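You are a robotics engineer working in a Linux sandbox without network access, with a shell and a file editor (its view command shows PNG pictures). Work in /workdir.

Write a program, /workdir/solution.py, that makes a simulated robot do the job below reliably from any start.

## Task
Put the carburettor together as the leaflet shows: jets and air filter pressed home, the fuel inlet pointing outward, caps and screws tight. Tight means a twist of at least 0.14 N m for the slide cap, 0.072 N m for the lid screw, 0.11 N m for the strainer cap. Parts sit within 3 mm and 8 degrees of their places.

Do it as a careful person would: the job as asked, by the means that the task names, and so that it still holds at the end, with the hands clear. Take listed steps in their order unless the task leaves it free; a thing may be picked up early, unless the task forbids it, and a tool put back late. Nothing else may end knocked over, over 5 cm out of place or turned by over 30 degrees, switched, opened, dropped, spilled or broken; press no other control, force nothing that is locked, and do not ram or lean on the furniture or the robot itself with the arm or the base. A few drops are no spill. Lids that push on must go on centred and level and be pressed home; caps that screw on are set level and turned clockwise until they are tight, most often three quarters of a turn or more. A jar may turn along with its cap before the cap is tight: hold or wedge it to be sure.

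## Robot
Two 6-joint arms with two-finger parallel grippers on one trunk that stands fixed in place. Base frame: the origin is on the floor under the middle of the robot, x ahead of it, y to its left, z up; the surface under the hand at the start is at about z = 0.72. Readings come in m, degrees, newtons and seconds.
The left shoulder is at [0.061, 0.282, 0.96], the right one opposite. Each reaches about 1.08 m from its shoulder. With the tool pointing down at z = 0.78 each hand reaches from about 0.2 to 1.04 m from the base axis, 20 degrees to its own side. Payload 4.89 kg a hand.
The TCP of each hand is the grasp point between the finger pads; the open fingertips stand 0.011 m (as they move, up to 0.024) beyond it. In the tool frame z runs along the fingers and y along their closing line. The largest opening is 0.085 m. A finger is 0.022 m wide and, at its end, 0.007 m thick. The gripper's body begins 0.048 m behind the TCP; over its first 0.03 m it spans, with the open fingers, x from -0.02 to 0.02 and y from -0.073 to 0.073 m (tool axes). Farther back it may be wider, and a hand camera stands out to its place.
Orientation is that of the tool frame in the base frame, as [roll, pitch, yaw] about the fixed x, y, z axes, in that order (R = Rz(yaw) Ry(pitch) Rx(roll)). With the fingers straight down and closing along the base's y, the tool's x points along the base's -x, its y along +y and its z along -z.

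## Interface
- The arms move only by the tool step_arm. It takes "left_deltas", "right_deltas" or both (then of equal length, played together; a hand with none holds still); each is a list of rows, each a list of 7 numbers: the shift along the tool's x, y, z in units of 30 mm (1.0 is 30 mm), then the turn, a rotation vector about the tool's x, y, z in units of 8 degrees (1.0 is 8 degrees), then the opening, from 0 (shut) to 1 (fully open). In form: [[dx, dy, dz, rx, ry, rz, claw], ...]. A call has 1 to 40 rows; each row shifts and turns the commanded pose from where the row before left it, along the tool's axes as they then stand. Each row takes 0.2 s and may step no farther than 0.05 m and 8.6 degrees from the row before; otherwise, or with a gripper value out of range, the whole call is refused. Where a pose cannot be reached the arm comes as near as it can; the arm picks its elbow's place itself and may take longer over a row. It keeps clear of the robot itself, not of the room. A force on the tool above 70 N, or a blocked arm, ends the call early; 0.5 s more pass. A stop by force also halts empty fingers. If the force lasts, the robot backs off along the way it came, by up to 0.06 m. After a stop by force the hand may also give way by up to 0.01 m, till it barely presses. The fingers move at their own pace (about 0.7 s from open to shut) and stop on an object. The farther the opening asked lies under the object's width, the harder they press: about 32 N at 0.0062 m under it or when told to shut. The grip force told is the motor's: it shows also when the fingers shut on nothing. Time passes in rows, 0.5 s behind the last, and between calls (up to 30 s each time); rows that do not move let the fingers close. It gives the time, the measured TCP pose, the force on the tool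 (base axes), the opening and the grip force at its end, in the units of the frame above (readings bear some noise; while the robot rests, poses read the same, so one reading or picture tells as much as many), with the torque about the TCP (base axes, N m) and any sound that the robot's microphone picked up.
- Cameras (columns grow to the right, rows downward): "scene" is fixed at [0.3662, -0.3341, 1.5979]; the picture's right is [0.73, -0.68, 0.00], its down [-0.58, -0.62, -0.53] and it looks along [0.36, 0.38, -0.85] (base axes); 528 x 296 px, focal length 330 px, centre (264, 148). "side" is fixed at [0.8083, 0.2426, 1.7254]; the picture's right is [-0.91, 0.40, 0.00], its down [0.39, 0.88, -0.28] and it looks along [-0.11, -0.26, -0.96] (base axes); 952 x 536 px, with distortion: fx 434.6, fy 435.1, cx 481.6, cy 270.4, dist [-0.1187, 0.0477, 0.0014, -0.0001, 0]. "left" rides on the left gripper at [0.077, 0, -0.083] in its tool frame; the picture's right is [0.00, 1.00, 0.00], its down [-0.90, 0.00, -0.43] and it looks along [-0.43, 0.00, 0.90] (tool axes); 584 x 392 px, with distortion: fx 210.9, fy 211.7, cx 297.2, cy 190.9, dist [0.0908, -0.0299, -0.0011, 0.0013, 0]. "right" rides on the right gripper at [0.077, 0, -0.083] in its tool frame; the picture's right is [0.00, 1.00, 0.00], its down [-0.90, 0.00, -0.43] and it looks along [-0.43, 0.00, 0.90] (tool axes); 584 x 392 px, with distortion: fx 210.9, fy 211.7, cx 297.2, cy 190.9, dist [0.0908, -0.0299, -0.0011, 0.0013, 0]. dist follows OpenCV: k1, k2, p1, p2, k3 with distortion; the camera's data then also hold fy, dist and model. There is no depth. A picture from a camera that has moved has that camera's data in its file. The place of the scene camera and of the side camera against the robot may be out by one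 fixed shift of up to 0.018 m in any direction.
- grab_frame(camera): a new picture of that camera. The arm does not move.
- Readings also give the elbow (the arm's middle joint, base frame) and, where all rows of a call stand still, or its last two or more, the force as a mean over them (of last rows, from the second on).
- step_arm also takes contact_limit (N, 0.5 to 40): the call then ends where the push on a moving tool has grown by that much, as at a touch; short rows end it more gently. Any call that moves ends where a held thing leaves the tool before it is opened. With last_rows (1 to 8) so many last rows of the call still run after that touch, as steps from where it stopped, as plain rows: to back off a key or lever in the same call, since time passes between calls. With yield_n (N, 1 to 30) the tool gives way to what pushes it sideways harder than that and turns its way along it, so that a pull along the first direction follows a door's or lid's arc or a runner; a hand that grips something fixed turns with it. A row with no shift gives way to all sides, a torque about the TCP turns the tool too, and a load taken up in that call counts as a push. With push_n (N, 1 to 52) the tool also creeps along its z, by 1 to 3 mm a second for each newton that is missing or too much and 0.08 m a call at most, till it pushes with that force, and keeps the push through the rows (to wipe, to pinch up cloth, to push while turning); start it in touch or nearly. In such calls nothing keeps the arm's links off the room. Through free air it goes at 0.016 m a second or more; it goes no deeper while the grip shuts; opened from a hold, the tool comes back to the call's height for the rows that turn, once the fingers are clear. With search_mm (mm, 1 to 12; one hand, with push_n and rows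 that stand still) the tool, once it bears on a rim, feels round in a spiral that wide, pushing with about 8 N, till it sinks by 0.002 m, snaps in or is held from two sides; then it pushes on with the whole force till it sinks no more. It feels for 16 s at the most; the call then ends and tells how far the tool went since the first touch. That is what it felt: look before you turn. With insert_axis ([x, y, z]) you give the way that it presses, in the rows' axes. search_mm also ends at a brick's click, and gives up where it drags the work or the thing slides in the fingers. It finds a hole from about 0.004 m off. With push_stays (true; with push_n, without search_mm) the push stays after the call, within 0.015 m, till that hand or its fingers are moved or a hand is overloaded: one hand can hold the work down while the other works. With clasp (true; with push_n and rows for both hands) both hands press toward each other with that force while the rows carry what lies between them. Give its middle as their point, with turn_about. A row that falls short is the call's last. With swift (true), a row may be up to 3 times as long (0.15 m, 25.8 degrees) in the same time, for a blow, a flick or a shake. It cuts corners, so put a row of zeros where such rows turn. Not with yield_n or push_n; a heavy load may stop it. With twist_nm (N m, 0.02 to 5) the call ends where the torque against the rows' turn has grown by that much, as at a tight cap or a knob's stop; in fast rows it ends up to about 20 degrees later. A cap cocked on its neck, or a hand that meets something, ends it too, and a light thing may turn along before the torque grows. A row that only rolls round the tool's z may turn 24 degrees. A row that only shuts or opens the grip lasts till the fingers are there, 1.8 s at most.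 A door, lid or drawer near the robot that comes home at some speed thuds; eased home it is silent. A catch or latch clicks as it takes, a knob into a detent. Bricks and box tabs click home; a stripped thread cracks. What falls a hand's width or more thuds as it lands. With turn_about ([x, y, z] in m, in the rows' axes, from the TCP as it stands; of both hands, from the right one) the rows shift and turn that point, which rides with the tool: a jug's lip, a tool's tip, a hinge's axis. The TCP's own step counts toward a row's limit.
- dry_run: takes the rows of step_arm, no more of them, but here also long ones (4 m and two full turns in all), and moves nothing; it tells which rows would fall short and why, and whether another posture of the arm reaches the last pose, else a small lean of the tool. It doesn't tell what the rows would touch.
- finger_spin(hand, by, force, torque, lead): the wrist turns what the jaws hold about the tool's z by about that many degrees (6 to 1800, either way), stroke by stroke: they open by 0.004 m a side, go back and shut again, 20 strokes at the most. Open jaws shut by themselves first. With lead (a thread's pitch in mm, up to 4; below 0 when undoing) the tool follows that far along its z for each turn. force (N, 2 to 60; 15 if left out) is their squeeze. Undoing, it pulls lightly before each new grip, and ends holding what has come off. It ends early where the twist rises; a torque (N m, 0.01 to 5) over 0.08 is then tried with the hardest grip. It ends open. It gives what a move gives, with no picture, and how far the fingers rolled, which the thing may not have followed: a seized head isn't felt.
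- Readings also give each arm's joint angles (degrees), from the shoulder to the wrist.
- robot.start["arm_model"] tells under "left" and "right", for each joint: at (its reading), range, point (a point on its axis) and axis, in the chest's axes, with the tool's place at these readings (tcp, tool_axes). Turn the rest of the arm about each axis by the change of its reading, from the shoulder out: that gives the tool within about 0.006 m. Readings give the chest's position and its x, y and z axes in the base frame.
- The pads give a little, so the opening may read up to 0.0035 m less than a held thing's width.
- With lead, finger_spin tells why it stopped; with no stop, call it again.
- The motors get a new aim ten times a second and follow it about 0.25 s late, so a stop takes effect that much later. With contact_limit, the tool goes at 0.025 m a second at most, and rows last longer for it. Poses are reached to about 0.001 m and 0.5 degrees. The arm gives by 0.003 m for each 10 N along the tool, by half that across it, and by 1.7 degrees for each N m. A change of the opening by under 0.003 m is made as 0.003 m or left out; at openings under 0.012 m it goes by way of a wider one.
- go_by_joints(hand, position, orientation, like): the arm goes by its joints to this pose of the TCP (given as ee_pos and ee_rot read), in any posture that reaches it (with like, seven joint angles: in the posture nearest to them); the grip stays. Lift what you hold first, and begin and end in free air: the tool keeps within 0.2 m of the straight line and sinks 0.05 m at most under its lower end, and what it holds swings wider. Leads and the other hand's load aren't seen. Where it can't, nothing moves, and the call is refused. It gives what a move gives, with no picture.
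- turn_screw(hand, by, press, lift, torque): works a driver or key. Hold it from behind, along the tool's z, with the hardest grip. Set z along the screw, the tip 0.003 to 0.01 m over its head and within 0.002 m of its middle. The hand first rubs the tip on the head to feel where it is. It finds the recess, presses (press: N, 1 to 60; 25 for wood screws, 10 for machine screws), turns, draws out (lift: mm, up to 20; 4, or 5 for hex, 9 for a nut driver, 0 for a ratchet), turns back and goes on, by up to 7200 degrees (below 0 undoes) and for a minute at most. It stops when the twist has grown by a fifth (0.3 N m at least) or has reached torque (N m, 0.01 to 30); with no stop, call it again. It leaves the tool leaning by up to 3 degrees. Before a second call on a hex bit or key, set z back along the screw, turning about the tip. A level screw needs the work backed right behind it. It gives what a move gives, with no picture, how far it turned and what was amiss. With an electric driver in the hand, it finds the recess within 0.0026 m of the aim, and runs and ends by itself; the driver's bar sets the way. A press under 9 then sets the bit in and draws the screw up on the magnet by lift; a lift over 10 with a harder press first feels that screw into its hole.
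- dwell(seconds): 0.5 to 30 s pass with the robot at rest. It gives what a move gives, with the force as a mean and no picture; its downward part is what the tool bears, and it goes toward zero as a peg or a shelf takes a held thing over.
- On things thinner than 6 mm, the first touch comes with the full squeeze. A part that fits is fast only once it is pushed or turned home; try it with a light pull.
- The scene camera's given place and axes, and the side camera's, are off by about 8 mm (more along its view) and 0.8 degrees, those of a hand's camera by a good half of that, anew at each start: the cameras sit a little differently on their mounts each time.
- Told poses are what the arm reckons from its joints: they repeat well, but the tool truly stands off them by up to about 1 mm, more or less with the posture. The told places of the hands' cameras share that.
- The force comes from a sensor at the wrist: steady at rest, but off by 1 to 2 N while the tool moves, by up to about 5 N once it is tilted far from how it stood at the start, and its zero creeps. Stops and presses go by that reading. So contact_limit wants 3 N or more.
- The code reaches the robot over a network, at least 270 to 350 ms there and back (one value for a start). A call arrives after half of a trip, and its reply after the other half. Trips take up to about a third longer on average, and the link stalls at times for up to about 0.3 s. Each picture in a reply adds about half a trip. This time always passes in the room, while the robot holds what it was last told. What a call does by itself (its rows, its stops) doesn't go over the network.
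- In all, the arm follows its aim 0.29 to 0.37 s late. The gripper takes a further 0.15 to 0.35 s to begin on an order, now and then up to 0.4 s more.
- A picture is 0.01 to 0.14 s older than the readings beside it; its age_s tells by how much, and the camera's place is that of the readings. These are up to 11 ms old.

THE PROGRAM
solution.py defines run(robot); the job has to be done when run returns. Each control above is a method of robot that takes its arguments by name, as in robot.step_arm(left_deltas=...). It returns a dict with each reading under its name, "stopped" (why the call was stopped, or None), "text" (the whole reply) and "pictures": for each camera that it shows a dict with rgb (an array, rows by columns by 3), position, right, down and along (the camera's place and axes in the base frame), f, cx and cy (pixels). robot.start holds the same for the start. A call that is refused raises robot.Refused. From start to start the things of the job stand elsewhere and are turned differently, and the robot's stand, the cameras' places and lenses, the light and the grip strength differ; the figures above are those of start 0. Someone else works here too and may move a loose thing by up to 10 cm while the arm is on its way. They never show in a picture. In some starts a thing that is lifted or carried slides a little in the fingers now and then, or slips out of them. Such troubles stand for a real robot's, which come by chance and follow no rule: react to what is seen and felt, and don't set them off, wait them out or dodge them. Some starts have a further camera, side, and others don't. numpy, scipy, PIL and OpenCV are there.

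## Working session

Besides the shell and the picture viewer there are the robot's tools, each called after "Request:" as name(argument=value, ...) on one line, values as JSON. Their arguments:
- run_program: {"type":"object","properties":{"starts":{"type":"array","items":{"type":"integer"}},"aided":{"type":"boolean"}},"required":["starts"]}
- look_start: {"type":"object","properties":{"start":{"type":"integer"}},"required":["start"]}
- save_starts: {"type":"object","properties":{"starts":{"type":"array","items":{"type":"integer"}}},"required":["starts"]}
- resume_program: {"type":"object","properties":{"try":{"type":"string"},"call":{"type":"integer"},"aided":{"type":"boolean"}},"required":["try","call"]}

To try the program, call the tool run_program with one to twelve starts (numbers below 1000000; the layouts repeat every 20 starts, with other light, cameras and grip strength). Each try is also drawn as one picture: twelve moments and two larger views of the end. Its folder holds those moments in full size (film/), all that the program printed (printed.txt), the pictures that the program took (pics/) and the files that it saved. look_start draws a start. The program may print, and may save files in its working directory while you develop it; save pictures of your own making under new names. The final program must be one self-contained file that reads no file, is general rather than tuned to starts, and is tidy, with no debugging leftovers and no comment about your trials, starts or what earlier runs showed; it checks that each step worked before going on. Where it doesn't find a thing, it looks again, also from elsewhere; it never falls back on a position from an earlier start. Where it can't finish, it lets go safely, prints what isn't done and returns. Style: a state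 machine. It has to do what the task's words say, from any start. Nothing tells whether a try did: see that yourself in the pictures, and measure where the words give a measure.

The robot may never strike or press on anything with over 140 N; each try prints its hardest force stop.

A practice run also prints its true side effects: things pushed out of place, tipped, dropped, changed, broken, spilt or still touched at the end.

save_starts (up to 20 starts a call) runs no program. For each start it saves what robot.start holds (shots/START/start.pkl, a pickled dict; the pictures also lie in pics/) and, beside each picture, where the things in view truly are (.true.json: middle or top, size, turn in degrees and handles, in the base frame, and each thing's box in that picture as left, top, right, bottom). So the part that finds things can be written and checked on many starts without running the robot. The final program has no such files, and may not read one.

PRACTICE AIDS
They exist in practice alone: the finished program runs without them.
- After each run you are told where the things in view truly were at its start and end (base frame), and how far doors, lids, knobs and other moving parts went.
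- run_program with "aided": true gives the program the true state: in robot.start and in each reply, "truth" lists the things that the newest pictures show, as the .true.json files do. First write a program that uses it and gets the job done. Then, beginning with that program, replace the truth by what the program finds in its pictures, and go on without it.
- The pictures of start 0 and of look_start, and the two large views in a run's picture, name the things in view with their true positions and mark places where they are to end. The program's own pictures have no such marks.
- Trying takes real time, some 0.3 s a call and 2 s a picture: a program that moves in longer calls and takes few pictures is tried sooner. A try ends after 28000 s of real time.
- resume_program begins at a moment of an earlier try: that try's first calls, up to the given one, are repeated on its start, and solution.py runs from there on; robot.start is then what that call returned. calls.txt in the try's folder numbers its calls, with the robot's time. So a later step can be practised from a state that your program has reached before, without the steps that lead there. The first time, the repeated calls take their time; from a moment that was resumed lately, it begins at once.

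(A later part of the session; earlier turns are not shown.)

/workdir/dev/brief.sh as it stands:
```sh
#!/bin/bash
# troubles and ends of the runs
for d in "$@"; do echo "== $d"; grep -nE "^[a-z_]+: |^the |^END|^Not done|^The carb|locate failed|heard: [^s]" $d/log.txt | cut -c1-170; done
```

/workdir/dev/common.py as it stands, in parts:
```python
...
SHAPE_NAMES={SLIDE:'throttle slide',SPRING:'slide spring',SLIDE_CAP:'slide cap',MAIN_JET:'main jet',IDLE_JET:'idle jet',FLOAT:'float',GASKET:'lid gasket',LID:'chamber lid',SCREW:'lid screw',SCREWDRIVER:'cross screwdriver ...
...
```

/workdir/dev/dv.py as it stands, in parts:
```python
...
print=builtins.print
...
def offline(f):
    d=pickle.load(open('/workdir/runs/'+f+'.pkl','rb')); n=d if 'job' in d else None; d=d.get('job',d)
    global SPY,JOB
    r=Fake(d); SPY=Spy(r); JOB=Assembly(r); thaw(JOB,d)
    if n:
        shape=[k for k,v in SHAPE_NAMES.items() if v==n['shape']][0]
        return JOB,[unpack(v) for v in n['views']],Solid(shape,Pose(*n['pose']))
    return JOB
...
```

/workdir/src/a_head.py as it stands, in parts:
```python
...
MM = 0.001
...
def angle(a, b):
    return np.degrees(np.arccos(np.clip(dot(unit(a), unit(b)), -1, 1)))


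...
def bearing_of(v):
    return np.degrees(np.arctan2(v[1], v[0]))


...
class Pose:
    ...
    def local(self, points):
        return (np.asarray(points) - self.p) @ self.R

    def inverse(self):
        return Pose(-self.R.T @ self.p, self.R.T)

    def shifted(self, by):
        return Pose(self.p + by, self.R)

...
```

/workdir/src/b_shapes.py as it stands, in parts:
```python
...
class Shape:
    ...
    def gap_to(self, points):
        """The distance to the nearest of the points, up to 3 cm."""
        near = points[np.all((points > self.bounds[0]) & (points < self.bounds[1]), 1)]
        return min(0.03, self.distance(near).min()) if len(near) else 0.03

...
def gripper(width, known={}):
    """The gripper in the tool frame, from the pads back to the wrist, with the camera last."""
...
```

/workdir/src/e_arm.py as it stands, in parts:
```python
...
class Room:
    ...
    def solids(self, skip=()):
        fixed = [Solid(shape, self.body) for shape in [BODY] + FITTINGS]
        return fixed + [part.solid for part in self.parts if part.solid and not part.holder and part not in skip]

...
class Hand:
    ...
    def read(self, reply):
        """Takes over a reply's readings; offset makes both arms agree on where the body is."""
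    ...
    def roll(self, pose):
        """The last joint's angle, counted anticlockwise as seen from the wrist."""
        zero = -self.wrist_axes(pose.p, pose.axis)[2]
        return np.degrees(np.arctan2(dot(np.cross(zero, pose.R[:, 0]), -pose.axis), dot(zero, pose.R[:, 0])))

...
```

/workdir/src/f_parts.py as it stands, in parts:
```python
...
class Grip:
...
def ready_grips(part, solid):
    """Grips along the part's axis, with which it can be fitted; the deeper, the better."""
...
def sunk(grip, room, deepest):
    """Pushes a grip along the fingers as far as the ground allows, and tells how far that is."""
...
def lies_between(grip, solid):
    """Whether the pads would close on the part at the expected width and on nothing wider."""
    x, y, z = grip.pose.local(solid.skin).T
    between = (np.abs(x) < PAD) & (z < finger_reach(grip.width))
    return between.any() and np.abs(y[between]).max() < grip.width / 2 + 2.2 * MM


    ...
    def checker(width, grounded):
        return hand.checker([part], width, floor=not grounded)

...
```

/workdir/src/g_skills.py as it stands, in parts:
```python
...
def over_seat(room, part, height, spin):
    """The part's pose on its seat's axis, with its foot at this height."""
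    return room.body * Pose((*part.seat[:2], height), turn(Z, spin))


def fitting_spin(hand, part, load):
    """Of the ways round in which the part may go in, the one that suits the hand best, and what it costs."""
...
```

```bash
cd /workdir; for s in 30 32 37 38 39 41 42 43 48; do dev/brief.sh runs/040_start$s | head -40; done; head -c 200000 runs/040_start34/log.txt | grep -nE "^[a-z_]+: |^the |^END|^Not done|^The carb|locate failed|heard: [^s]" | cut -c1-170 | head -30
```

```text
== runs/040_start30
206:insert: the near lid screw does not go in
222:the near lid screw does not sit right
240:press_home: the near lid screw is not on its seat
246:locate: the near lid screw is not to be seen
287:the near lid screw does not sit right
292:pick: the near lid screw is no longer where it was
317:press_home: the near lid screw is not on its seat
323:pick: there is no room to take the near lid screw
328:pick: there is no room to take the near lid screw
333:pick: there is no room to take the near lid screw
338:pick: there is no room to take the near lid screw
341:Not done: near lid screw, far lid screw, screwdriver, strainer, strainer cap, air filter.
342:END 913 None real=1905
== runs/040_start32
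132:      [373 step_arm] heard: thud | stopped in row 7 (left hand): the held thing left the tool; the commanded pose is now the measured one
133:align: the left arm did not get through: stopped in row 7 (left hand): the held thing left the tool; the commanded pose is now the measured one
297:pick: the strainer is no longer where it was
357:The carburettor is together.
358:END 920 None real=1955
== runs/040_start37
326:hand_over: the hands cannot meet
330:hand_over: the hands cannot meet
342:hand_over: the hands cannot meet
346:hand_over: the hands cannot meet
358:hand_over: the hands cannot meet
362:hand_over: the hands cannot meet
374:hand_over: the hands cannot meet
378:hand_over: the hands cannot meet
390:hand_over: the hands cannot meet
394:hand_over: the hands cannot meet
406:hand_over: the hands cannot meet
409:Not done: strainer cap, air filter.
410:END 1008 None real=1958
== runs/040_start38
99:hand_over: the right arm did not get through: stopped in row 9 (right hand): the held thing left the tool; the commanded pose is now the measured one
163:pick: the fingers shut to 67.2 mm, not on the gasket
187:pick: the fingers shut to 64.3 mm, not on the gasket
192:pick: there is no room to take the gasket
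197:pick: there is no room to take the gasket
202:pick: there is no room to take the gasket
207:pick: there is no room to take the gasket
212:pick: there is no room to take the gasket
217:pick: there is no room to take the gasket
226:pick: the fingers shut to 54.7 mm, not on the gasket
234:pick: the fingers shut to 58.3 mm, not on the gasket
239:pick: there is no room to take the gasket
242:Not done: gasket, lid, near lid screw, far lid screw, screwdriver, strainer, strainer cap, air filter.
243:END 637 None real=1186
== runs/040_start39
47:pick: the spring is no longer where it was
106:      [307 step_arm] heard: thud | stopped in row 6 (left hand): the held thing left the tool; the commanded pose is now the measured one
107:align: the left arm did not get through: stopped in row 6 (left hand): the held thing left the tool; the commanded pose is now the measured one
204:      [557 step_arm] heard: thud | stopped in row 13 (left hand): the held thing left the tool; the commanded pose is now the measured one
205:align: the left arm did not get through: stopped in row 13 (left hand): the held thing left the tool; the commanded pose is now the measured one
377:The carburettor is together.
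378:END 977 None real=2015
== runs/040_start41
160:   429: locate failed 0.00 
161:locate: the lid is not to be seen
242:align: there is no room to fit the far lid screw with this grip
246:align: there is no room to fit the far lid screw with this grip
260:hand_over: the fingers shut to 0.0 mm, not on the far lid screw
268:hand_over: the fingers shut to 0.0 mm, not on the far lid screw
283:align: there is no room to fit the far lid screw with this grip
287:align: there is no room to fit the far lid screw with this grip
343:drive: the far lid screw did not tighten: the bit has found no recess
357:drive: no clear way for the right arm
368:drive: no clear way for the right arm
379:drive: no clear way for the right arm
408:drive: no clear way for the right arm
419:drive: no clear way for the right arm
430:drive: no clear way for the right arm
440:drive: no clear way for the right arm
470:drive: no clear way for the right arm
480:drive: no clear way for the right arm
491:drive: no clear way for the right arm
494:Not done: screwdriver, strainer, strainer cap, air filter.
495:END 1282 None real=2524
== runs/040_start42
31:pick: the throttle slide did not come up
41:      [120 step_arm] heard: thud | stopped in row 7 (right hand): the held thing left the tool; the commanded pose is now the measured one
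42:align: the right arm did not get through: stopped in row 7 (right hand): the held thing left the tool; the commanded pose is now the measured one
131:pick: the idle jet did not come up
150:hand_over: the right arm did not get through: stopped in row 9 (right hand): the held thing left the tool; the commanded pose is now the measured one
305:drive: the far lid screw did not tighten: the bit has found no recess
323:put_back: the left arm did not get through: stopped in row 17 (left hand): the held thing left the tool; the commanded pose is now the measured one
373:hand_over: the hands cannot meet
377:hand_over: the hands cannot meet
389:hand_over: the hands cannot meet
393:hand_over: the hands cannot meet
405:hand_over: the hands cannot meet
409:hand_over: the hands cannot meet
421:hand_over: the hands cannot meet
425:hand_over: the hands cannot meet
437:hand_over: the hands cannot meet
441:hand_over: the hands cannot meet
453:hand_over: the hands cannot meet
456:Not done: strainer cap, air filter.
457:END 1012 None real=1975
== runs/040_start43
209:   580: locate failed 0.48  | err [  34.  -114.7   -5.1] tilt 80/128
210:locate: the far lid screw is not to be seen
223:locate: the far lid screw is not to be seen
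233:   682: locate failed 0.53  | err [ 32.6 -83.7  -5.2] tilt 80/128
234:locate: the far lid screw is not to be seen
247:locate: the far lid screw is not to be seen
260:locate: the far lid screw is not to be seen
271:   843: locate failed 0.00 
272:locate: the far lid screw is not to be seen
285:locate: the far lid screw is not to be seen
298:locate: the far lid screw is not to be seen
310:   1020: locate failed 0.43  | err [188.7 -33.5  -5.3] tilt 80/128
311:locate: the far lid screw is not to be seen
324:locate: the far lid screw is not to be seen
336:   1126: locate failed 0.00 
337:locate: the far lid screw is not to be seen
340:Not done: far lid screw, screwdriver, strainer, strainer cap, air filter.
341:END 1131 None real=2204
== runs/040_start48
29:pick: the throttle slide is no longer where it was
152:pick: the fingers shut to 65.3 mm, not on the gasket
160:pick: the fingers shut to 67.2 mm, not on the gasket
168:pick: the fingers shut to 66.6 mm, not on the gasket
181:pick: there is no room to take the gasket
186:pick: there is no room to take the gasket
191:pick: there is no room to take the gasket
196:pick: there is no room to take the gasket
201:pick: there is no room to take the gasket
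206:pick: there is no room to take the gasket
211:pick: there is no room to take the gasket
216:pick: there is no room to take the gasket
219:Not done: gasket, lid, near lid screw, far lid screw, screwdriver, strainer, strainer cap, air filter.
220:END 578 None real=1082
207:hand_over: the fingers shut to 0.0 mm, not on the near lid screw
214:hand_over: the fingers shut to 0.0 mm, not on the near lid screw
250:hand_over: the fingers shut to 0.0 mm, not on the far lid screw
256:      [689 step_arm] heard: thud | stopped in row 3 (right hand): the held thing left the tool; the commanded pose is now the measured one
258:align: there is no room to fit the far lid screw with this grip
261:   700: locate failed 0.43  | err [   0.2 -135.4    3.6] tilt 60/80
262:locate: the far lid screw is not to be seen
```

```bash
cd /workdir; sed -n 255,330p runs/040_start34/log.txt | cut -c1-200; du -sh runs/040_start34; df -h /workdir | tail -1
```

```text
   686: taker False [ 0.22 -0.54 -0.17] 
      [689 step_arm] heard: thud | stopped in row 3 (right hand): the held thing left the tool; the commanded pose is now the measured one
691 align far lid screw  t=1929 real=1236
align: there is no room to fit the far lid screw with this grip
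691 recover far lid screw  t=1929 real=1236
693 locate far lid screw  t=1932 real=1237
   700: locate failed 0.43  | err [   0.2 -135.4    3.6] tilt 60/80
locate: the far lid screw is not to be seen
700 recover far lid screw  t=1954 real=1256
702 survey far lid screw  t=1964 real=1258
   735: survey screwdriver 1.02 [-110.42 -234.79   11.88]  | err [ 0.6 -1.2 -2.9] tilt 86/0
   735: survey air filter 1.17 [ -28.79 -347.83   19.89]  | err [ 0.5 -1.1 -0.9] tilt 0/0
   735: survey strainer cap 1.38 [-70.55 181.14   8.16]  | err [ 0.8 -1.2 -0.7] tilt 0/0
   735: survey strainer 0.92 [ 15.57 305.06   9.44]  | err [ 0.7 -1.2 -0.4] tilt 0/0
   735: survey far lid screw 0.65 [-161.17  101.01   -9.27]  | err [ 0.3 -0.5 -0.1] tilt 77/80
735 choose far lid screw  t=2044 real=1312
735 locate far lid screw  t=2044 real=1312
   742: locate 3 0.92 0.70  | err [ 0.6 -1.1  0.2] tilt 78/80
742 pick far lid screw  t=2086 real=1327
   742: grip left rough 31.25 3.31 0.00 True 
   748: pre-grasp 0.63 0.39  | err [ 0.3 -1.  -0.1] tilt 78/80
   749: approach False -1.55 
752 carry far lid screw  t=2111 real=1337
752 set_aside far lid screw  t=2111 real=1337
756 locate far lid screw  t=2120 real=1341
   763: locate 3 0.95 1.08  | err [ 0.2 -0.7  0.4] tilt 80/80
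763 pick far lid screw  t=2142 real=1350
   763: grip left rough 20.59 0.00 0.00 True 
   766: pre-grasp 0.87 0.47  | err [ 0.2 -1.   0. ] tilt 80/80
   767: approach True -0.87 
771 carry far lid screw  t=2165 real=1362
771 set_aside far lid screw  t=2165 real=1362
775 locate far lid screw  t=2174 real=1367
   782: locate 3 1.02 1.12  | err [ 1.2 -1.3  0.5] tilt 80/80
782 pick far lid screw  t=2192 real=1374
   782: grip left rough 20.59 0.00 0.00 True 
   785: pre-grasp 0.80 0.62  | err [ 1.  -1.7  0.1] tilt 80/80
   786: approach True -0.97 
790 carry far lid screw  t=2216 real=1385
790 set_aside far lid screw  t=2216 real=1385
794 locate far lid screw  t=2224 real=1389
   801: locate 3 1.05 1.88  | err [ 0.6 -0.9  0.4] tilt 80/80
801 pick far lid screw  t=2242 real=1397
   801: grip left rough 20.59 0.00 0.00 True 
   804: pre-grasp 0.80 0.22  | err [ 0.5 -0.7  0.2] tilt 80/80
   805: approach True -0.97 
809 carry far lid screw  t=2266 real=1411
809 set_aside far lid screw  t=2266 real=1411
813 locate far lid screw  t=2275 real=1416
   820: locate 3 0.96 1.40  | err [ 0.3 -0.7  0.7] tilt 80/80
820 pick far lid screw  t=2294 real=1424
   820: grip left rough 20.59 0.00 0.00 True 
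   823: pre-grasp 0.65 0.39  | err [ 0.2 -0.5  0.5] tilt 80/80
   824: approach True -1.27 
828 carry far lid screw  t=2312 real=1436
828 set_aside far lid screw  t=2312 real=1436
833 locate far lid screw  t=2322 real=1442
   840: locate 3 0.98 1.19  | err [ 0.6 -0.8  0.5] tilt 80/80
840 pick far lid screw  t=2344 real=1451
   840: grip left rough 20.63 0.00 0.00 True 
   846: pre-grasp 0.81 0.38  | err [ 0.7 -1.1  0.2] tilt 80/80
   847: approach True -0.87 
851 carry far lid screw  t=2367 real=1463
851 set_aside far lid screw  t=2367 real=1463
855 locate far lid screw  t=2376 real=1467
   862: locate 3 0.98 1.94  | err [ 1.  -0.4  0.6] tilt 80/80
862 pick far lid screw  t=2394 real=1475
   862: grip left rough 20.59 0.80 0.00 True 
   865: pre-grasp 0.73 0.74  | err [0.9 0.1 0.1] tilt 80/80
   866: approach True -1.07 
870 carry far lid screw  t=2413 real=1484
870 set_aside far lid screw  t=2413 real=1484
874 locate far lid screw  t=2422 real=1488
   881: locate 3 0.95 1.09  | err [ 1.  -1.   0.6] tilt 80/80
881 pick far lid screw  t=2443 real=1496
   881: grip left rough 20.59 0.00 0.00 True 
2.4G	runs/040_start34
/dev/vda        252G  6.7G   75G   9% /
```

```bash
cd /workdir; sed -n 140,175p runs/040_start48/log.txt | cut -c1-200; echo; sed -n 150,192p runs/040_start38/log.txt | cut -c1-200
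```

```text
   406: lowered True [-0.05 53.29 63.46] [1.  2.2 2.5] 
406 release float  t=1076 real=714
408 press_home float  t=1081 real=715
   411: touch -0.70 -0.70 [1.6 1.6 2.7] 
   TRUE float [-0.3 54.2 57.1] -169.0 0 [40. 74.]
413 choose float  t=1090 real=720
413 locate gasket  t=1090 real=720
   420: locate 3 2.09 0.49  | err [ 0.2 -1.  -0.9] tilt 1/0
420 pick gasket  t=1110 real=732
   421: grip left rough 79.64 0.01 0.00 False 
   424: pre-grasp 0.94 0.43  | err [ 0.3 -0.7 -0.6] tilt 1/0
   425: approach False 0.39 
pick: the fingers shut to 65.3 mm, not on the gasket
429 recover gasket  t=1138 real=743
431 locate gasket  t=1140 real=743
   438: locate 3 2.08 1.38  | err [-0.4 -0.8 -0.7] tilt 0/0
438 pick gasket  t=1158 real=765
   439: grip left rough 81.39 0.04 0.00 False 
   445: pre-grasp 0.96 0.34  | err [-0.5 -0.5 -0.9] tilt 1/0
   446: approach False -0.61 
pick: the fingers shut to 67.2 mm, not on the gasket
450 recover gasket  t=1192 real=776
452 locate gasket  t=1195 real=777
   459: locate 3 2.07 1.74  | err [ 0.2 -0.4 -1. ] tilt 1/0
459 pick gasket  t=1213 real=803
   460: grip left rough 80.89 0.05 0.00 False 
   466: pre-grasp 0.99 0.58  | err [ 0.   0.1 -0.8] tilt 1/0
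   467: approach False -0.11 
pick: the fingers shut to 66.6 mm, not on the gasket
471 recover gasket  t=1248 real=819
473 locate gasket  t=1250 real=820
   480: locate 3 2.12 3.06  | err [ 0.2 -1.1 -0.9] tilt 0/0
480 pick gasket  t=1268 real=844
   481: grip left rough 59.99 0.01 0.00 False 
   487: pre-grasp 0.98 0.42  | err [ 0.6 -0.8 -0.9] tilt 1/0
   488: approach False 0.13 

427 insert float  t=1176 real=774
   432: lowered False [ 0.03 54.1  61.94] [-0.3 -0.2  2.6] 
432 release float  t=1185 real=777
434 press_home float  t=1189 real=778
   438: touch -0.80 -0.80 [-0.2 -0.2  0.9] 
   TRUE float [ 0.3 54.1 56.9] 54.0 0 [40. 74.]
440 choose float  t=1201 real=783
440 locate gasket  t=1201 real=783
   447: locate 3 2.14 0.53  | err [-0.3 -1.1 -0.6] tilt 0/0
447 pick gasket  t=1221 real=794
   448: grip left rough 80.94 0.01 0.00 False 
   454: pre-grasp 0.91 0.37  | err [-0.1 -0.8 -0.5] tilt 1/0
   455: approach False 0.26 
pick: the fingers shut to 67.2 mm, not on the gasket
459 recover gasket  t=1254 real=810
461 locate gasket  t=1256 real=810
   468: locate 3 2.11 1.12  | err [-0.2 -1.3 -0.7] tilt 1/0
468 pick gasket  t=1275 real=837
   469: grip left rough 59.99 0.04 0.00 False 
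   475: pre-grasp 0.96 0.43  | err [-0.1 -1.3 -1.1] tilt 0/0
   476: approach False -0.41 
479 carry gasket  t=1309 real=851
479 set_aside gasket  t=1309 real=851
483 locate gasket  t=1320 real=858
   490: locate 3 2.10 2.93  | err [-0.2 -1.1 -0.4] tilt 0/0
490 pick gasket  t=1340 real=871
   491: grip left rough 81.57 0.00 0.00 True 
   497: pre-grasp 0.96 0.60  | err [-0.2 -1.6 -0.2] tilt 1/0
   498: approach False -2.66 
501 carry gasket  t=1369 real=883
501 set_aside gasket  t=1369 real=883
505 locate gasket  t=1377 real=886
   512: locate 3 2.13 1.50  | err [-0.8 -1.3 -0.5] tilt 0/0
512 pick gasket  t=1395 real=902
   513: grip left rough 78.59 0.80 0.00 True 
   517: pre-grasp 0.97 0.44  | err [-0.5 -1.6 -0.3] tilt 1/0
   518: approach False -2.31 
pick: the fingers shut to 64.3 mm, not on the gasket
522 recover gasket  t=1424 real=915
524 locate gasket  t=1427 real=916
   532: locate 3 2.14 17.29  | err [-0.7 -1.3 -0.5] tilt 0/0
532 pick gasket  t=1447 real=936
pick: there is no room to take the gasket
```

```bash
cd /workdir; rm -f runs/040_start34/n[1-9][0-9][0-9][0-9]* runs/040_start34/c[1-9][0-9][0-9][0-9]*; rm -rf runs/040_start34/pics; cat dev/dv.py; cat src/b_shapes.py | sed -n 120,264p
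```

```text
import sys,pickle,glob,json,time,builtins
import numpy as np
for _f in sorted(glob.glob('/workdir/src/[a-y]_*.py'))+['/workdir/dev/common.py']: exec(compile(open(_f).read(),_f,'exec'))
print=builtins.print
def note(*a,views=None,solid=None): print('  ',*map(fmt,a))
def shot_truth(s):
    th={}
    for f in glob.glob(f'/workdir/shots/{s%20}/pics/*.true.json'):
        for t in json.load(open(f))['things']: th.setdefault(t['name'],{})[tuple(t['centre'])]=t
    return {k:list(v.values()) for k,v in th.items()}
def shot_body(s):
    g=shot_truth(s)['lid gasket'][0]['centre']; return Pose([g[0]-.05,g[1]-.225,.732])
def show(im,name='tmp/a.png'): cv2.imwrite('/workdir/'+name,im)
def tile(ims,cols):
    h=max(i.shape[0] for i in ims); w=max(i.shape[1] for i in ims)
    ims=[np.pad(i,((0,h-i.shape[0]),(0,w-i.shape[1]),(0,0))) for i in ims]
    while len(ims)%cols: ims.append(ims[0]*0)
    return np.vstack([np.hstack(ims[i:i+cols]) for i in range(0,len(ims),cols)])
def unpack(d):
    told=Pose(*d['told']); rgb=d['rgb'] if 'rgb' in d else cv2.imdecode(d['png'],1)
    pic=dict(rgb=rgb,position=told.p,right=told.R[:,0],down=told.R[:,1],along=told.R[:,2],f=d['focal'][0],fy=d['focal'][1],cx=d['centre'][0],cy=d['centre'][1],dist=d['lens'])
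    return View(pic,told.inverse()*Pose(*d['pose']),d['wood'],Pose(*d['tool']),d['width'])
def load_view(f): return unpack(pickle.load(open(f,'rb')))
def load_run(s,run='014'):
    d=pickle.load(open(f'/workdir/runs/{run}_start{s}/state.pkl','rb'))
    return Pose(*d['body']),[load_view(f) for f in sorted(glob.glob(f'/workdir/runs/{run}_start{s}/survey_*.pkl'))]
def near_views(views,p,n=4):
    p=np.array(p); return sorted([v for v in views if v.sees(p[None])[0]],key=lambda v:length(v.pose.p-p))[:n]
class Fake:
    """A robot that goes wherever it is told."""
    Refused=ValueError
    def __init__(s,d):
        s.poses={k:Pose(e['pose'][0]-e['offset'],e['pose'][1]) for k,e in d['hands'].items()}; s.w={k:e['width'] for k,e in d['hands'].items()}
        s.start=dict(s.reply(),arm_model=d['model']); s.start['chest position']=[0,0,.96]
    def reply(s):
        o=dict(stopped=None,text='')
        for k,p in s.poses.items():
            o.update({k+'_ee_pos':p.p,k+'_ee_rot':Rotation.from_matrix(p.R).as_euler('xyz',degrees=True),k+'_wrist_force':[0,0,0],k+'_moment':[0,0,0],k+'_gripper_width':s.w[k],k+'_grasp_force':0})
        return o
    def step_arm(s,**k):
        for side in s.poses:
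            for r in k.get(side+'_deltas',[]):
                s.poses[side]=s.poses[side]*Pose(np.array(r[:3])*.03,Rotation.from_rotvec(np.array(r[3:6])*8,degrees=True).as_matrix())
                if r[6]>0: s.w[side]=r[6]*.085
        return s.reply()
def offline(f):
    d=pickle.load(open('/workdir/runs/'+f+'.pkl','rb')); n=d if 'job' in d else None; d=d.get('job',d)
    global SPY,JOB
    r=Fake(d); SPY=Spy(r); JOB=Assembly(r); thaw(JOB,d)
    if n:
        shape=[k for k,v in SHAPE_NAMES.items() if v==n['shape']][0]
        return JOB,[unpack(v) for v in n['views']],Solid(shape,Pose(*n['pose']))
    return JOB
def load_note(f):
    """(views, solid, truth, frozen job) of a note file, without building a job."""
    n=pickle.load(open(f,'rb')); shape=[k for k,v in SHAPE_NAMES.items() if v==n['shape']][0]
    return [unpack(v) for v in n['views']],Solid(shape,Pose(*n['pose'])),n.get('truth'),n['job']
def notes(kind,name=None,runs='03[8-9]*'):
    out=[]
    for f in sorted(glob.glob(f'/workdir/runs/{runs}/n*_{kind}.pkl')):
        if name is None or pickle.load(open(f,'rb'))['shape']==name: out.append(f)
    return out
class Outline:
    """Edge points of a shape seen from one side, with the colours to be expected on both sides."""
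    points: np.ndarray
    normals: np.ndarray
    inner: np.ndarray
    outer: np.ndarray

    def __getitem__(self, keep):
        return Outline(self.points[keep], self.normals[keep], self.inner[keep], self.outer[keep])


class Shape:
    """A solid made of pieces. A round one looks alike from all sides of its z axis; a smooth one has no creases."""

    def __init__(self, *pieces, is_round=True, is_smooth=False, spacing=1.5 * MM):
        self.pieces, self.is_round, self.is_smooth, self.spacing = pieces, is_round, is_smooth, spacing
        self.skin = np.vstack([piece.skin(np.clip(np.max(piece.size) / 3, 2 * MM, max(spacing, 2 * MM)))
                               for piece in pieces])
        self.middle = np.round((self.skin.min(0) + self.skin.max(0)) / 2, 4)
        self.reach = length(self.skin - self.middle).max()
        self.bounds = self.skin.min(0) - 0.03, self.skin.max(0) + 0.03
        self.feelers = self.skin[RANDOM.permutation(len(self.skin))[:400]]
        self.outlines = {}

    def distance(self, points):
        return np.min([piece.distance(points) for piece in self.pieces], 0)

    def gap_to(self, points):
        """The distance to the nearest of the points, up to 3 cm."""
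        near = points[np.all((points > self.bounds[0]) & (points < self.bounds[1]), 1)]
        return min(0.03, self.distance(near).min()) if len(near) else 0.03

    def cast(self, eye, targets):
        """For rays from the eye through the targets: the range and colour of the first surface."""
        rays = unit(targets - eye)
        centre = dot(self.middle - eye, rays)
        ranges, colours = np.maximum(centre - self.reach, 0.025), np.full(len(rays), NOTHING)
        live = np.flatnonzero(length(eye + rays * centre[:, None] - self.middle) < self.reach)
        while len(live):
            gaps = np.array([piece.distance(eye + rays[live] * ranges[live, None]) for piece in self.pieces])
            hit = gaps.min(0) < 0
            colours[live[hit]] = np.array([piece.colour for piece in self.pieces])[gaps.argmin(0)[hit]]
            ranges[live] += np.where(hit, 0, np.maximum(gaps.min(0), 0.6 * MM))
            live = live[~hit & (ranges[live] < centre[live] + self.reach)]
        return np.where(colours == NOTHING, np.inf, ranges), colours

    def outline(self, eye):
        """The edges that show from the eye, which is given in the shape's own axes."""
        found = [piece.contours(eye, self.spacing) for piece in self.pieces if piece.edges]
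        points, tangents = (np.vstack(column) for column in zip(*found))
        normals = unit(np.cross(tangents, points - eye))
        depth = length(points - eye)
        near = np.maximum(*[self.cast(eye, points + s * 0.2 * MM * normals)[0] for s in (-1, 1)])
        keep = (near > depth - 1.2 * MM) & (self.distance(points) > -0.2 * MM)
        points, normals, silhouette = points[keep], normals[keep], np.isinf(near[keep])
        (_, inner), (_, outer) = (self.cast(eye, points + s * 0.9 * MM * normals) for s in (-1, 1))
        flip = inner == NOTHING
        found = Outline(points, np.where(flip[:, None], -normals, normals),
                        np.where(flip, outer, inner), np.where(flip, inner, outer))
        return found[(found.inner != NOTHING) & (silhouette | (found.outer != NOTHING))
                     & ~(self.is_smooth & (found.inner == found.outer))]

    def stock_outline(self, key, count=60):
        """Points, normals, colours and relative length of the outline from a direction on a coarse grid."""
        if key not in self.outlines:
            polar, bearing = np.radians(10 * key[0] + 5), 20 * key[1]
            whole = self.outline(self.middle + 0.17 * (np.sin(polar) * heading(bearing) + np.cos(polar) * Z))
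            weight = np.cumsum(np.where(whole.outer == whole.inner, 0.5, 1.0))
            few = whole[np.searchsorted(weight, (np.arange(count) + 0.5) * weight[-1] / count)]
            extent = weight[-1] * self.spacing / (2 * np.pi * self.reach)
            self.outlines[key] = (np.float32(few.points - self.middle), np.float32(few.normals), few.inner, extent)
        return self.outlines[key]


SLIDE = Shape(disc(19, 0, 36, BRASS, bore=12.2, bore_span=(14, 99), bevel=1))
SPRING = Shape(disc(11, 0, 32, GREY, bore=8.5, mouths=(0, 1), bevel=0.5))
SLIDE_CAP = Shape(disc(34, 0, 13.5, GREY, bore=25, bore_span=(-1, 11), mouths=(0,), bevel=1.0),
                  disc(9.6, 13.5, 22, BRASS))
MAIN_JET = Shape(disc(5.3, 0, 23, BRASS, bevel=1), disc(11, 23, 37, BRASS, bevel=1))
IDLE_JET = Shape(disc(4, 0, 16, BRASS, bevel=0.7), disc(8, 16, 29, BRASS, bevel=0.7))
FLOAT = Shape(disc(30, 0, 24, CREAM, bevel=1.2), disc(3, 24, 34, BRASS))
GASKET = Shape(flange(48, 5.5, 0, 1.5, RED, bore=36.5), is_round=False)
LID = Shape(flange(47.6, 5.5, 0, 5, GREY), disc(39, 1, 8.3, GREY, bevel=1), disc(22.4, 8.3, 22.8, GREY),
            disc(18.2, 22.8, 32, GREY, bore=13.4), disc(6.6, 11, 32, BRASS, at=(0, 0, 13), along=Y, bevel=1), is_round=False)
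SCREW = Shape(disc(4.1, 0, 14.5, GREY, bevel=0.4), disc(8.7, 14, 17, GREY), disc(8.6, 14.1, 18.3, GREY, bevel=1.3),
              spacing=MM)
STRAINER = Shape(disc(12, 0, 2, CREAM, bevel=0.4), disc(11.5, 2, 18, GREY), disc(12, 18, 20, CREAM, bevel=0.4))
STRAINER_CAP = Shape(disc(26, 0, 18.7, BRASS, bore=19, bore_span=(-1, 16), mouths=(0,), bevel=1.3))
FILTER = Shape(disc(34, 0, 14, DARK), disc(56, 14, 17, GREY, bevel=0.7), disc(53, 17, 40, RED),
               disc(56, 40, 43, GREY, bevel=0.7))
SCREWDRIVER = Shape(disc(5, 0, 5, DARK, bevel=2.3), disc(5, 2.5, 15.5, DARK), disc(5, 15.5, 104, GREY),
                    disc(25.8, 103, 128, GREEN, bevel=7), disc(24.8, 113, 128, GREEN), disc(25.5, 128, 138, DARK),
                    disc(29, 138, 147, DARK), disc(31.5, 147, 187.5, DARK), disc(31.4, 176, 205, GREEN, bevel=11),
                    is_smooth=True, spacing=2 * MM)

# The body's origin lies on the board under the slide's tower; x points to the leaflet, y to the chamber.
CHAMBER, INTAKE, MAIN_BOSS, IDLE_BOSS = (0, 54, 0), (-52, 0, 0), (14, -34, 0), (-14, -34, 0)
BODY = Shape(
    box((-72, 72), (-90, 90), (0, 8), GREEN), box((41, 49), (-25, 25), (8, 68), GREEN),
    disc(24.2, 77, 85.5, GREY, bore=19.6), disc(27, 25, 77, GREY, bore=19.6, mouths=()),
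    flange(48, 4.7, 67, 73.3, GREY, bore=34, at=CHAMBER), disc(35.6, 73.3, 76.8, GREY, bore=32, at=CHAMBER),
    disc(38, 25, 67, GREY, bore=32, at=CHAMBER, mouths=()),
    disc(15.2, 30, 64.5, GREY, bore=5.8, at=MAIN_BOSS), disc(15.2, 30, 64.5, GREY, bore=4.2, at=IDLE_BOSS),
    disc(27.2, 40, 72.3, GREY, bore=21.8, at=INTAKE),
    disc(27, -55, 41, GREY, at=(0, 0, 40), along=X, edges=False),
    box((-22, 22), (-42, 36), (20, 30), GREY, edges=False), box((-21, 21), (-82, -48), (7, 8), GREY, edges=False),
    is_round=False, spacing=2 * MM)
FITTINGS = [Shape(piece) for piece in (
    disc(14, 0, 25, WOOD, at=(-5, -150, 0)), disc(11, 0, 17, WOOD, at=(-5, -200, 0)),
    disc(22, 0, 7, WOOD, at=(65, -205, 0)), disc(23, 0, 6, WOOD, at=(-35, 250, 0)),
    disc(17.5, 0, 6, WOOD, at=(-35, 150, 0)), disc(17.5, 0, 6, WOOD, at=(-35, 195, 0)),
    box((26, 34), (210, 240), (0, 12), WOOD), box((66, 74), (210, 240), (0, 12), WOOD),
    box((-82, -72), (-20, 20), (0, 7), WOOD), box((72, 82), (-20, 20), (0, 7), WOOD),
    box((-20, 20), (-100, -90), (0, 7), WOOD), box((-20, 20), (90, 100), (0, 7), WOOD))]
BOARD = box((-150, 120), (-390, 390), (-12, 0), WOOD)
BENCH = box((-400, 600), (-1200, 560), (-100, -12))
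WALL = box((-900, 900), (552, 700), (-100, 1500))
CLUTTER = [box((-290, -50), (-1200, -470), (-12, 195)), box((-50, 500), (-1200, -520), (-12, 135)),
           box((-290, 500), (-1200, -600), (-12, 255))]
LEAFLET = box((0, 100), (-212, 212), (-2, 308))
BOARD_SHAPE, LEAFLET_SHAPE = (Shape(piece, spacing=50 * MM) for piece in (BOARD, LEAFLET))
BOARD_THICKNESS = 12 * MM
COIL_PITCH = 2.9 * MM
LEAFLET_LEAN = 30


def finger_reach(width):
    """How far the fingertips stand beyond the TCP at this opening."""
    return np.sqrt((57.5 * MM) ** 2 - (width / 2 - 5.7 * MM) ** 2) - 33 * MM


def gripper(width, known={}):
    """The gripper in the tool frame, from the pads back to the wrist, with the camera last."""
    half = round(width / MM) / 2
    if half not in known:
        end = finger_reach(2 * half * MM) / MM
        finger = [((-11, 11), (half, half + 7.5), (end - 38, end)),
                  ((-10, 10), (half, half + 13.5), (end - 38, end - 7)),
                  ((-14, 14), (half, half + 32), (end - 58, end - 36)),
                  ((-20, 20), (max(half - 8, 0), max(half + 34, 54)), (-60, end - 52))]
        pieces = [box(x, np.multiply(y, side), z) for x, y, z in finger for side in (-1, 1)]
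        known[half] = Shape(*pieces, box((-20, 20), (-75, 75), (-98, -48)), disc(78, -200, -75, DARK),
                            box((58, 103), (-21, 21), (-124, -82)), is_round=False, spacing=8 * MM)
    return known[half]
```

```bash
cd /workdir; grep -h -A3 "pick gasket" runs/040_start{30,32,37,39,41,42,43}/log.txt | grep grip; grep -h "survey gasket" runs/040_start*/log.txt | head -12; cat summ.py | head -30
```

```text
   435: grip left ready 60.00 3.70 0.38 False 
   416: grip left ready 60.00 4.36 0.63 False 
   446: grip left ready 60.00 3.74 0.62 False 
   504: grip left ready 60.00 3.87 0.51 False 
   393: grip left ready 60.00 3.67 0.44 False 
   487: grip left ready 60.00 4.36 0.33 False 
   423: grip left ready 60.00 3.64 0.32 False 
   94: survey gasket 2.13 [ 49.75 225.19  11.93]  | err [ 0.3  0.3 -0.5] tilt 1/0
   92: survey gasket 2.17 [ 50.17 225.15  12.17]  | err [-0.7 -0.9 -1.1] tilt 1/0
   89: survey gasket 2.21 [ 50.17 225.44  11.95]  | err [ 0.4 -0.7 -0.9] tilt 1/0
   91: survey gasket 2.18 [ 50.24 225.48  12.18]  | err [ 1.2 -0.3 -0.8] tilt 1/0
   94: survey gasket 2.23 [ 50.07 225.22  11.85]  | err [-0.5 -0.8 -1.1] tilt 1/0
   92: survey gasket 2.18 [ 50.43 225.14  12.02]  | err [-0.8 -0.3 -1.2] tilt 1/0
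   95: survey gasket 2.22 [ 50.49 225.27  12.44]  | err [ 1.3 -0.6  0.1] tilt 1/0
   86: survey gasket 2.18 [ 50.56 225.17  11.67]  | err [-1.2  0.2 -1.2] tilt 1/0
   89: survey gasket 2.24 [ 49.91 225.5   12.23]  | err [ 0.6 -0.1 -0.5] tilt 1/0
   93: survey gasket 2.20 [ 50.1  225.37  11.84]  | err [ 0.  -0.7 -1.3] tilt 1/0
import pickle, json, glob, numpy as np
for s in range(20):
    d=pickle.load(open(f'shots/{s}/start.pkl','rb'))
    th={}
    for f in glob.glob(f'shots/{s}/pics/*.true.json'):
        for t in json.load(open(f))['things']:
            th[(t['name'],tuple(t['centre']))]=t
    print('---',s,d['left_ee_pos'],d['right_ee_pos'],d['chest position'],{k:(v['rgb'].shape[:2],round(v['f'])) for k,v in d['pictures'].items()})
    for k,t in sorted(th.items()):
        print('   ',t['name'],t['centre'],t['size'],t['yaw'],t['tilt'])
```

```bash
cd /workdir; cat > tmp/g1.py <<'E'
exec(open('/workdir/dev/dv.py').read())
for f in ['040_start48/c0420','040_start38/c0447','040_start30/c0434']:
    try: job=offline(f)
    except Exception as e: print(e); continue
    part=job.part; room=job.room; s=part.solid
    print(f,room.body.local(s.middle)/MM,bearing_of(s.pose.R[:,0])-bearing_of(room.body.R[:,0]),angle(s.pose.axis,Z))
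    for p in room.parts:
        if p.solid and not p.done: print('    ',p.name,(room.body.local(p.solid.middle)/MM).round())
    hand=job.hands[1]
    for g in ready_grips(part,s):
        d=sunk(g,room,0.0)
        print(round(d/MM,1),lies_between(g,s),[round(hand.checker([part],w,floor=True)(g.pose)/MM,1) for w in (g.width,g.width+.005,g.width+.008,g.width+.012)],fitting_spin(hand,part,g.pose.inverse()*s.pose))
E
python3 tmp/g1.py; ls runs/040_start30/c04[23]*
```

```text
040_start48/c0420 [ 50.3251 225.0974  12.1797] -179.78026219318116 0.6402997443360247
     gasket [ 50. 225.  12.]
     lid [ 31. 401.  13.]
     near lid screw [-66. 252.   3.]
     far lid screw [-106.   -4.    3.]
     screwdriver [-110. -235.   12.]
     strainer [-105.  173.   10.]
     strainer cap [106. 355.   8.]
     air filter [  13. -275.   20.]
0.0 True [np.float64(2.3), np.float64(4.6), np.float64(6.1), np.float64(8.1)] (0, inf)
0.0 True [np.float64(2.2), np.float64(4.4), np.float64(5.8), np.float64(7.7)] (0, inf)
0.0 True [np.float64(1.9), np.float64(4.2), np.float64(5.7), np.float64(7.7)] (0, inf)
0.0 True [np.float64(2.3), np.float64(4.4), np.float64(5.9), np.float64(7.8)] (0, inf)
0.0 True [np.float64(2.2), np.float64(4.4), np.float64(5.8), np.float64(7.7)] (0, inf)
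0.0 True [np.float64(2.3), np.float64(4.6), np.float64(6.1), np.float64(8.1)] (0, inf)
0.0 True [np.float64(2.3), np.float64(4.4), np.float64(5.9), np.float64(7.8)] (0, inf)
0.0 True [np.float64(1.9), np.float64(4.2), np.float64(5.7), np.float64(7.7)] (0, inf)
040_start38/c0447 [ 50.213  224.9481  12.2761] -179.86183795098285 0.453376639799285
     gasket [ 50. 225.  12.]
     lid [ 35. 323.  16.]
     near lid screw [ 75. 387.   1.]
     far lid screw [-46. 362.   3.]
     screwdriver [-110. -235.   12.]
     strainer [-57. 297.   9.]
     strainer cap [-107.  110.    8.]
     air filter [  31. -362.   19.]
0.0 True [np.float64(2.1), np.float64(4.4), np.float64(5.9), np.float64(7.9)] (0, inf)
0.0 True [np.float64(2.3), np.float64(4.5), np.float64(5.9), np.float64(7.9)] (0, inf)
0.0 True [np.float64(2.1), np.float64(4.4), np.float64(5.9), np.float64(7.8)] (0, inf)
-2.2 True [np.float64(2.2), np.float64(4.3), np.float64(5.7), np.float64(7.7)] (0, inf)
0.0 True [np.float64(2.3), np.float64(4.5), np.float64(5.9), np.float64(7.9)] (0, inf)
0.0 True [np.float64(2.1), np.float64(4.4), np.float64(5.9), np.float64(7.9)] (0, inf)
-2.2 True [np.float64(2.2), np.float64(4.3), np.float64(5.7), np.float64(7.7)] (0, inf)
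0.0 True [np.float64(2.1), np.float64(4.4), np.float64(5.9), np.float64(7.8)] (0, inf)
[Errno 2] No such file or directory: '/workdir/runs/040_start30/c0434.pkl'
runs/040_start30/c0421.pkl
runs/040_start30/c0423.pkl
runs/040_start30/c0428.pkl
runs/040_start30/c0435.pkl
```

```bash
cd /workdir; cat > tmp/g1.py <<'E'
exec(open('/workdir/dev/dv.py').read())
for f in ['040_start48/c0420','040_start38/c0447','040_start30/c0435']:
    job=offline(f)
    part=job.part; room=job.room; s=part.solid
    hand=job.hands[1]
    print(f,job.hands[0].pose.p, bearing_of(room.body.R[:,0]))
    for g in list(ready_grips(part,s))[:4]:
        load=g.pose.inverse()*s.pose
        for spin in (0,180):
            pose=over_seat(room,part,part.release+4*MM,spin)*load.inverse()
            sp=hand.checker([part],53*MM,carrying=False)
            sh=gripper(53*MM)
            print(spin,round(sp(pose)/MM,2),round(sp(pose.shifted(.03*Z))/MM,2),round(hand.roll(pose)),[(SHAPE_NAMES.get(x.shape,'body'),round(sh.gap_to(pose.local(x.skin))/MM,2)) for x in room.solids([part]) if sh.gap_to(pose.local(x.skin))<.004])
E
python3 tmp/g1.py
```

```text
040_start48/c0420 [ 0.3801 -0.32    1.0405] 0.08785561983468237
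0 -1000.0 -1000.0 172 [('slide cap', np.float64(0.28))]
180 -3.91 14.93 -8 [('body', np.float64(0.2)), ('slide cap', np.float64(-3.91))]
0 -1000.0 -1000.0 172 [('body', np.float64(0.2)), ('slide cap', np.float64(-3.91))]
180 0.28 17.64 -8 [('slide cap', np.float64(0.28))]
0 -4.0 14.93 -148 [('body', np.float64(0.2)), ('slide cap', np.float64(-4.0))]
180 0.4 17.64 32 [('slide cap', np.float64(0.4))]
0 0.4 17.64 -148 [('slide cap', np.float64(0.4))]
180 -4.0 14.93 32 [('body', np.float64(0.2)), ('slide cap', np.float64(-4.0))]
040_start38/c0447 [ 0.3804 -0.32    1.0396] 0.06939403108332402
0 -1000.0 -1000.0 172 [('slide cap', np.float64(0.28))]
180 -3.91 14.93 -8 [('body', np.float64(0.2)), ('slide cap', np.float64(-3.91))]
0 -1000.0 -1000.0 172 [('body', np.float64(0.2)), ('slide cap', np.float64(-3.91))]
180 0.28 17.64 -8 [('slide cap', np.float64(0.28))]
0 -4.0 14.93 -148 [('body', np.float64(0.2)), ('slide cap', np.float64(-4.0))]
180 0.4 17.64 32 [('slide cap', np.float64(0.4))]
0 0.4 17.64 -148 [('slide cap', np.float64(0.4))]
180 -4.0 14.93 32 [('body', np.float64(0.2)), ('slide cap', np.float64(-4.0))]
040_start30/c0435 [ 0.3801 -0.3211  1.0394] -0.05982515782752898
0 0.72 17.64 168 [('slide cap', np.float64(0.72))]
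180 -4.23 14.93 -12 [('body', np.float64(0.2)), ('slide cap', np.float64(-4.23))]
0 -4.23 14.93 168 [('body', np.float64(0.2)), ('slide cap', np.float64(-4.23))]
180 0.72 17.64 -12 [('slide cap', np.float64(0.72))]
0 -3.81 14.93 -152 [('body', np.float64(0.2)), ('slide cap', np.float64(-3.81))]
180 0.4 17.65 28 [('slide cap', np.float64(0.4))]
0 0.4 17.65 -152 [('slide cap', np.float64(0.4))]
180 -3.81 14.93 28 [('body', np.float64(0.2)), ('slide cap', np.float64(-3.81))]
```

```bash
cd /workdir; sed -n 228,372p runs/040_start41/log.txt | cut -c1-190 | grep -v "twist \|recover"
```

```text
   605: approach True -1.64 
609 carry far lid screw  t=1764 real=1201
609 set_aside far lid screw  t=1764 real=1201
613 locate far lid screw  t=1773 real=1206
   620: locate 3 1.02 1.24  | err [ 0.8 -0.1  0.9] tilt 80/80
620 pick far lid screw  t=1791 real=1216
   620: grip left passing 16.00 1.43 0.00 True 
   623: pre-grasp 0.80 0.39  | err [ 0.6 -0.3  0.6] tilt 80/80
   624: approach True -0.86 
628 carry far lid screw  t=1811 real=1227
628 hand_over far lid screw  t=1811 real=1227
   635: passing 2 0.73 [-0.7  0.6  1.5]mm [-0. -0. -0.]deg  | err [-0.  -1.7  1.2] tilt 40/40
   641: taker False [0.54 0.11 0.08] 
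646 align far lid screw  t=1856 real=1257
align: there is no room to fit the far lid screw with this grip
648 carry far lid screw  t=1859 real=1258
648 align far lid screw  t=1859 real=1258
align: there is no room to fit the far lid screw with this grip
650 carry far lid screw  t=1862 real=1260
650 set_aside far lid screw  t=1862 real=1260
654 locate far lid screw  t=1874 real=1267
   661: locate 3 0.83 5.28  | err [ 1.  -0.7  1. ] tilt 80/80
661 pick far lid screw  t=1896 real=1278
   661: grip right passing 16.00 1.15 0.00 True 
   665: pre-grasp 0.54 0.28  | err [ 1.  -0.7  0.8] tilt 80/80
   666: approach True -0.77 
670 carry far lid screw  t=1920 real=1289
670 hand_over far lid screw  t=1920 real=1289
   677: passing 2 0.71 [ 0.  -1.   0.6]mm [ 0.  -0.1  0.1]deg  | err [0.5 0.2 1.5] tilt 40/42
   683: taker False [ 0.01 -0.09  0.61] 
hand_over: the fingers shut to 0.0 mm, not on the far lid screw
689 carry far lid screw  t=1966 real=1313
689 hand_over far lid screw  t=1966 real=1313
   701: passing 2 0.71 [ 0.1 -0.8  0.9]mm [ 0.  -0.1  0.1]deg  | err [ 0.3 -0.4  1.2] tilt 40/39
   707: taker False [-0.12  0.09  0.05] 
      [708 step_arm] stopped in row 3 (left hand): the held thing left the tool; the commanded pose is now the measured one
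      [709 step_arm] stopped in row 1 (left hand): the held thing left the tool; the commanded pose is now the measured one
hand_over: the fingers shut to 0.0 mm, not on the far lid screw
713 carry far lid screw  t=2016 real=1337
713 set_aside far lid screw  t=2016 real=1337
718 locate far lid screw  t=2032 real=1347
   726: locate 3 1.02 15.67  | err [ 1.4 -0.6  1. ] tilt 80/80
726 pick far lid screw  t=2062 real=1359
   726: grip left passing 16.00 1.23 0.00 True 
   732: pre-grasp 0.80 0.66  | err [ 1.8 -1.   0.6] tilt 80/80
   733: approach True -0.86 
737 carry far lid screw  t=2084 real=1367
737 hand_over far lid screw  t=2084 real=1367
   743: passing 2 0.71 [-0.6  1.3  0.8]mm [-0.  -0.1 -0.1]deg  | err [ 0.7 -0.9  1. ] tilt 40/40
   749: taker False [ 0.41  0.8  -0.28] 
754 align far lid screw  t=2130 real=1390
align: there is no room to fit the far lid screw with this grip
756 carry far lid screw  t=2133 real=1391
756 align far lid screw  t=2133 real=1391
align: there is no room to fit the far lid screw with this grip
758 carry far lid screw  t=2136 real=1392
758 set_aside far lid screw  t=2136 real=1392
763 locate far lid screw  t=2149 real=1398
   770: locate 3 0.93 8.48  | err [ 1.  -0.7  1. ] tilt 80/80
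770 pick far lid screw  t=2170 real=1407
   770: grip right passing 16.00 1.33 0.00 True 
   776: pre-grasp 0.59 0.29  | err [ 0.9 -0.6  0.8] tilt 80/80
   777: approach True -0.87 
781 carry far lid screw  t=2198 real=1419
781 hand_over far lid screw  t=2198 real=1419
   787: passing 2 0.69 [-0.  -1.8  0.8]mm [ 0.  -0.1  0.1]deg  | err [ 0.4 -0.4  0.8] tilt 40/41
   793: taker False [-0.24  0.45 -0.4 ] 
798 align far lid screw  t=2247 real=1445
   804: held 2 0.59 [ 0.8  0.  -1.4]mm [-0.5 -0.8 -0. ]deg  | err [ 1.6 -0.1 -0.3] tilt 1/1
805 insert far lid screw  t=2281 real=1466
   810: lowered True [30.07 53.98 74.03] [1.7 1.4 0.6] 
      [811 step_arm] the left tool went since the first touch: [-0.0002, -0.0002, -0.0041] | stopped in row 6 (left hand): it sank and bears again, or is held from two sides; the commanded p
   811: searched [29.83 54.02 69.93] [0.5 1.4 0.7] 
811 release far lid screw  t=2296 real=1480
813 press_home far lid screw  t=2300 real=1481
   816: touch -0.60 -0.60 [0.9 1.9 0.5] 
   TRUE lid screw [28.8 54.9 79.3] -19.0 0 [71. 89.]
   TRUE lid screw [-31.2  53.9  79.3] 104.0 0 [71. 89.]
818 choose far lid screw  t=2309 real=1486
818 locate screwdriver  t=2309 real=1486
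   827: locate 3 1.08 1.45  | err [ 0.8 -0.8 -3.2] tilt 86/0
827 pick screwdriver  t=2336 real=1498
   827: grip right passing 44.00 0.70 8.00 True 
   833: pre-grasp 0.75 1.55  | err [ 0.4 -1.5 -4.6] tilt 86/0
   834: approach False -1.78 
837 carry screwdriver  t=2358 real=1508
837 hand_over screwdriver  t=2358 real=1508
   844: passing 2 0.78 [ 1.7 -0.4  0.1]mm [ 0.2 -0.   0. ]deg  | err [ 1.5  2.  -2.6] tilt 47/40
   850: taker False [-0.48  0.15  0.35] 
855 align screwdriver  t=2412 real=1533
   862: held 2 0.70 [-1.3  0.5 -2.7]mm [0.1 0.4 0. ]deg  | err [ 3.7  2.5 -2. ] tilt 0/86
864 drive screwdriver  t=2445 real=1552
      [869 turn_screw] turned: 644.0
      [870 turn_screw] turned: 910.0
   TRUE lid screw [28.8 53.9 79.3] -19.0 0 [71. 89.]
   TRUE lid screw [-31.2  53.9  75.3] 77.0 0 [67. 85.]
   884: touch -4.10 -4.10 [-0.5  0.   1.3] 
885 carry screwdriver  t=2614 real=1664
885 align screwdriver  t=2614 real=1664
   895: held 2 0.63 [ 0.5  0.8 -0.7]mm [ 0.3 -0.3 -0. ]deg  | err [ 3.4  0.9 -2.2] tilt 1/87
896 drive screwdriver  t=2656 real=1689
      [901 turn_screw] turned: 0.0 | stopped: the bit has found no recess
   TRUE lid screw [28.8 53.9 79.3] 159.0 0 [71. 89.]
   TRUE lid screw [-31.2  53.9  75.3] 77.0 0 [67. 85.]
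drive: the far lid screw did not tighten: the bit has found no recess
905 carry screwdriver  t=2731 real=1743
905 align screwdriver  t=2731 real=1743
   911: held 2 0.66 [-1.5  2.5  0.9]mm [ 0.7  0.4 -0. ]deg  | err [ 3.8  2.2 -1.6] tilt 1/87
912 drive screwdriver  t=2757 real=1767
      [917 turn_screw] turned: 945.0
      [918 turn_screw] turned: 727.0
   TRUE lid screw [28.8 53.9 75.3] -45.0 0 [67. 85.]
   TRUE lid screw [-31.2  53.9  75.3] 77.0 0 [67. 85.]
drive: no clear way for the right arm
930 carry screwdriver  t=2901 real=1869
930 align screwdriver  t=2901 real=1869
   940: held 2 0.72 [-0.1  1.8  0.1]mm [ 0.5 -0.  -0.1]deg  | err [ 3.1  2.6 -2.3] tilt 0/86
941 drive screwdriver  t=2938 real=1896
   TRUE lid screw [28.8 53.9 75.3] -56.0 0 [67. 85.]
   TRUE lid screw [-31.2  53.9  75.3] 77.0 0 [67. 85.]
drive: no clear way for the right arm
954 carry screwdriver  t=2982 real=1924
954 align screwdriver  t=2982 real=1924
   964: held 2 0.70 [-0.4  0.9  0.5]mm [ 0.3  0.1 -0. ]deg  | err [ 3.   1.7 -2. ] tilt 0/86
```

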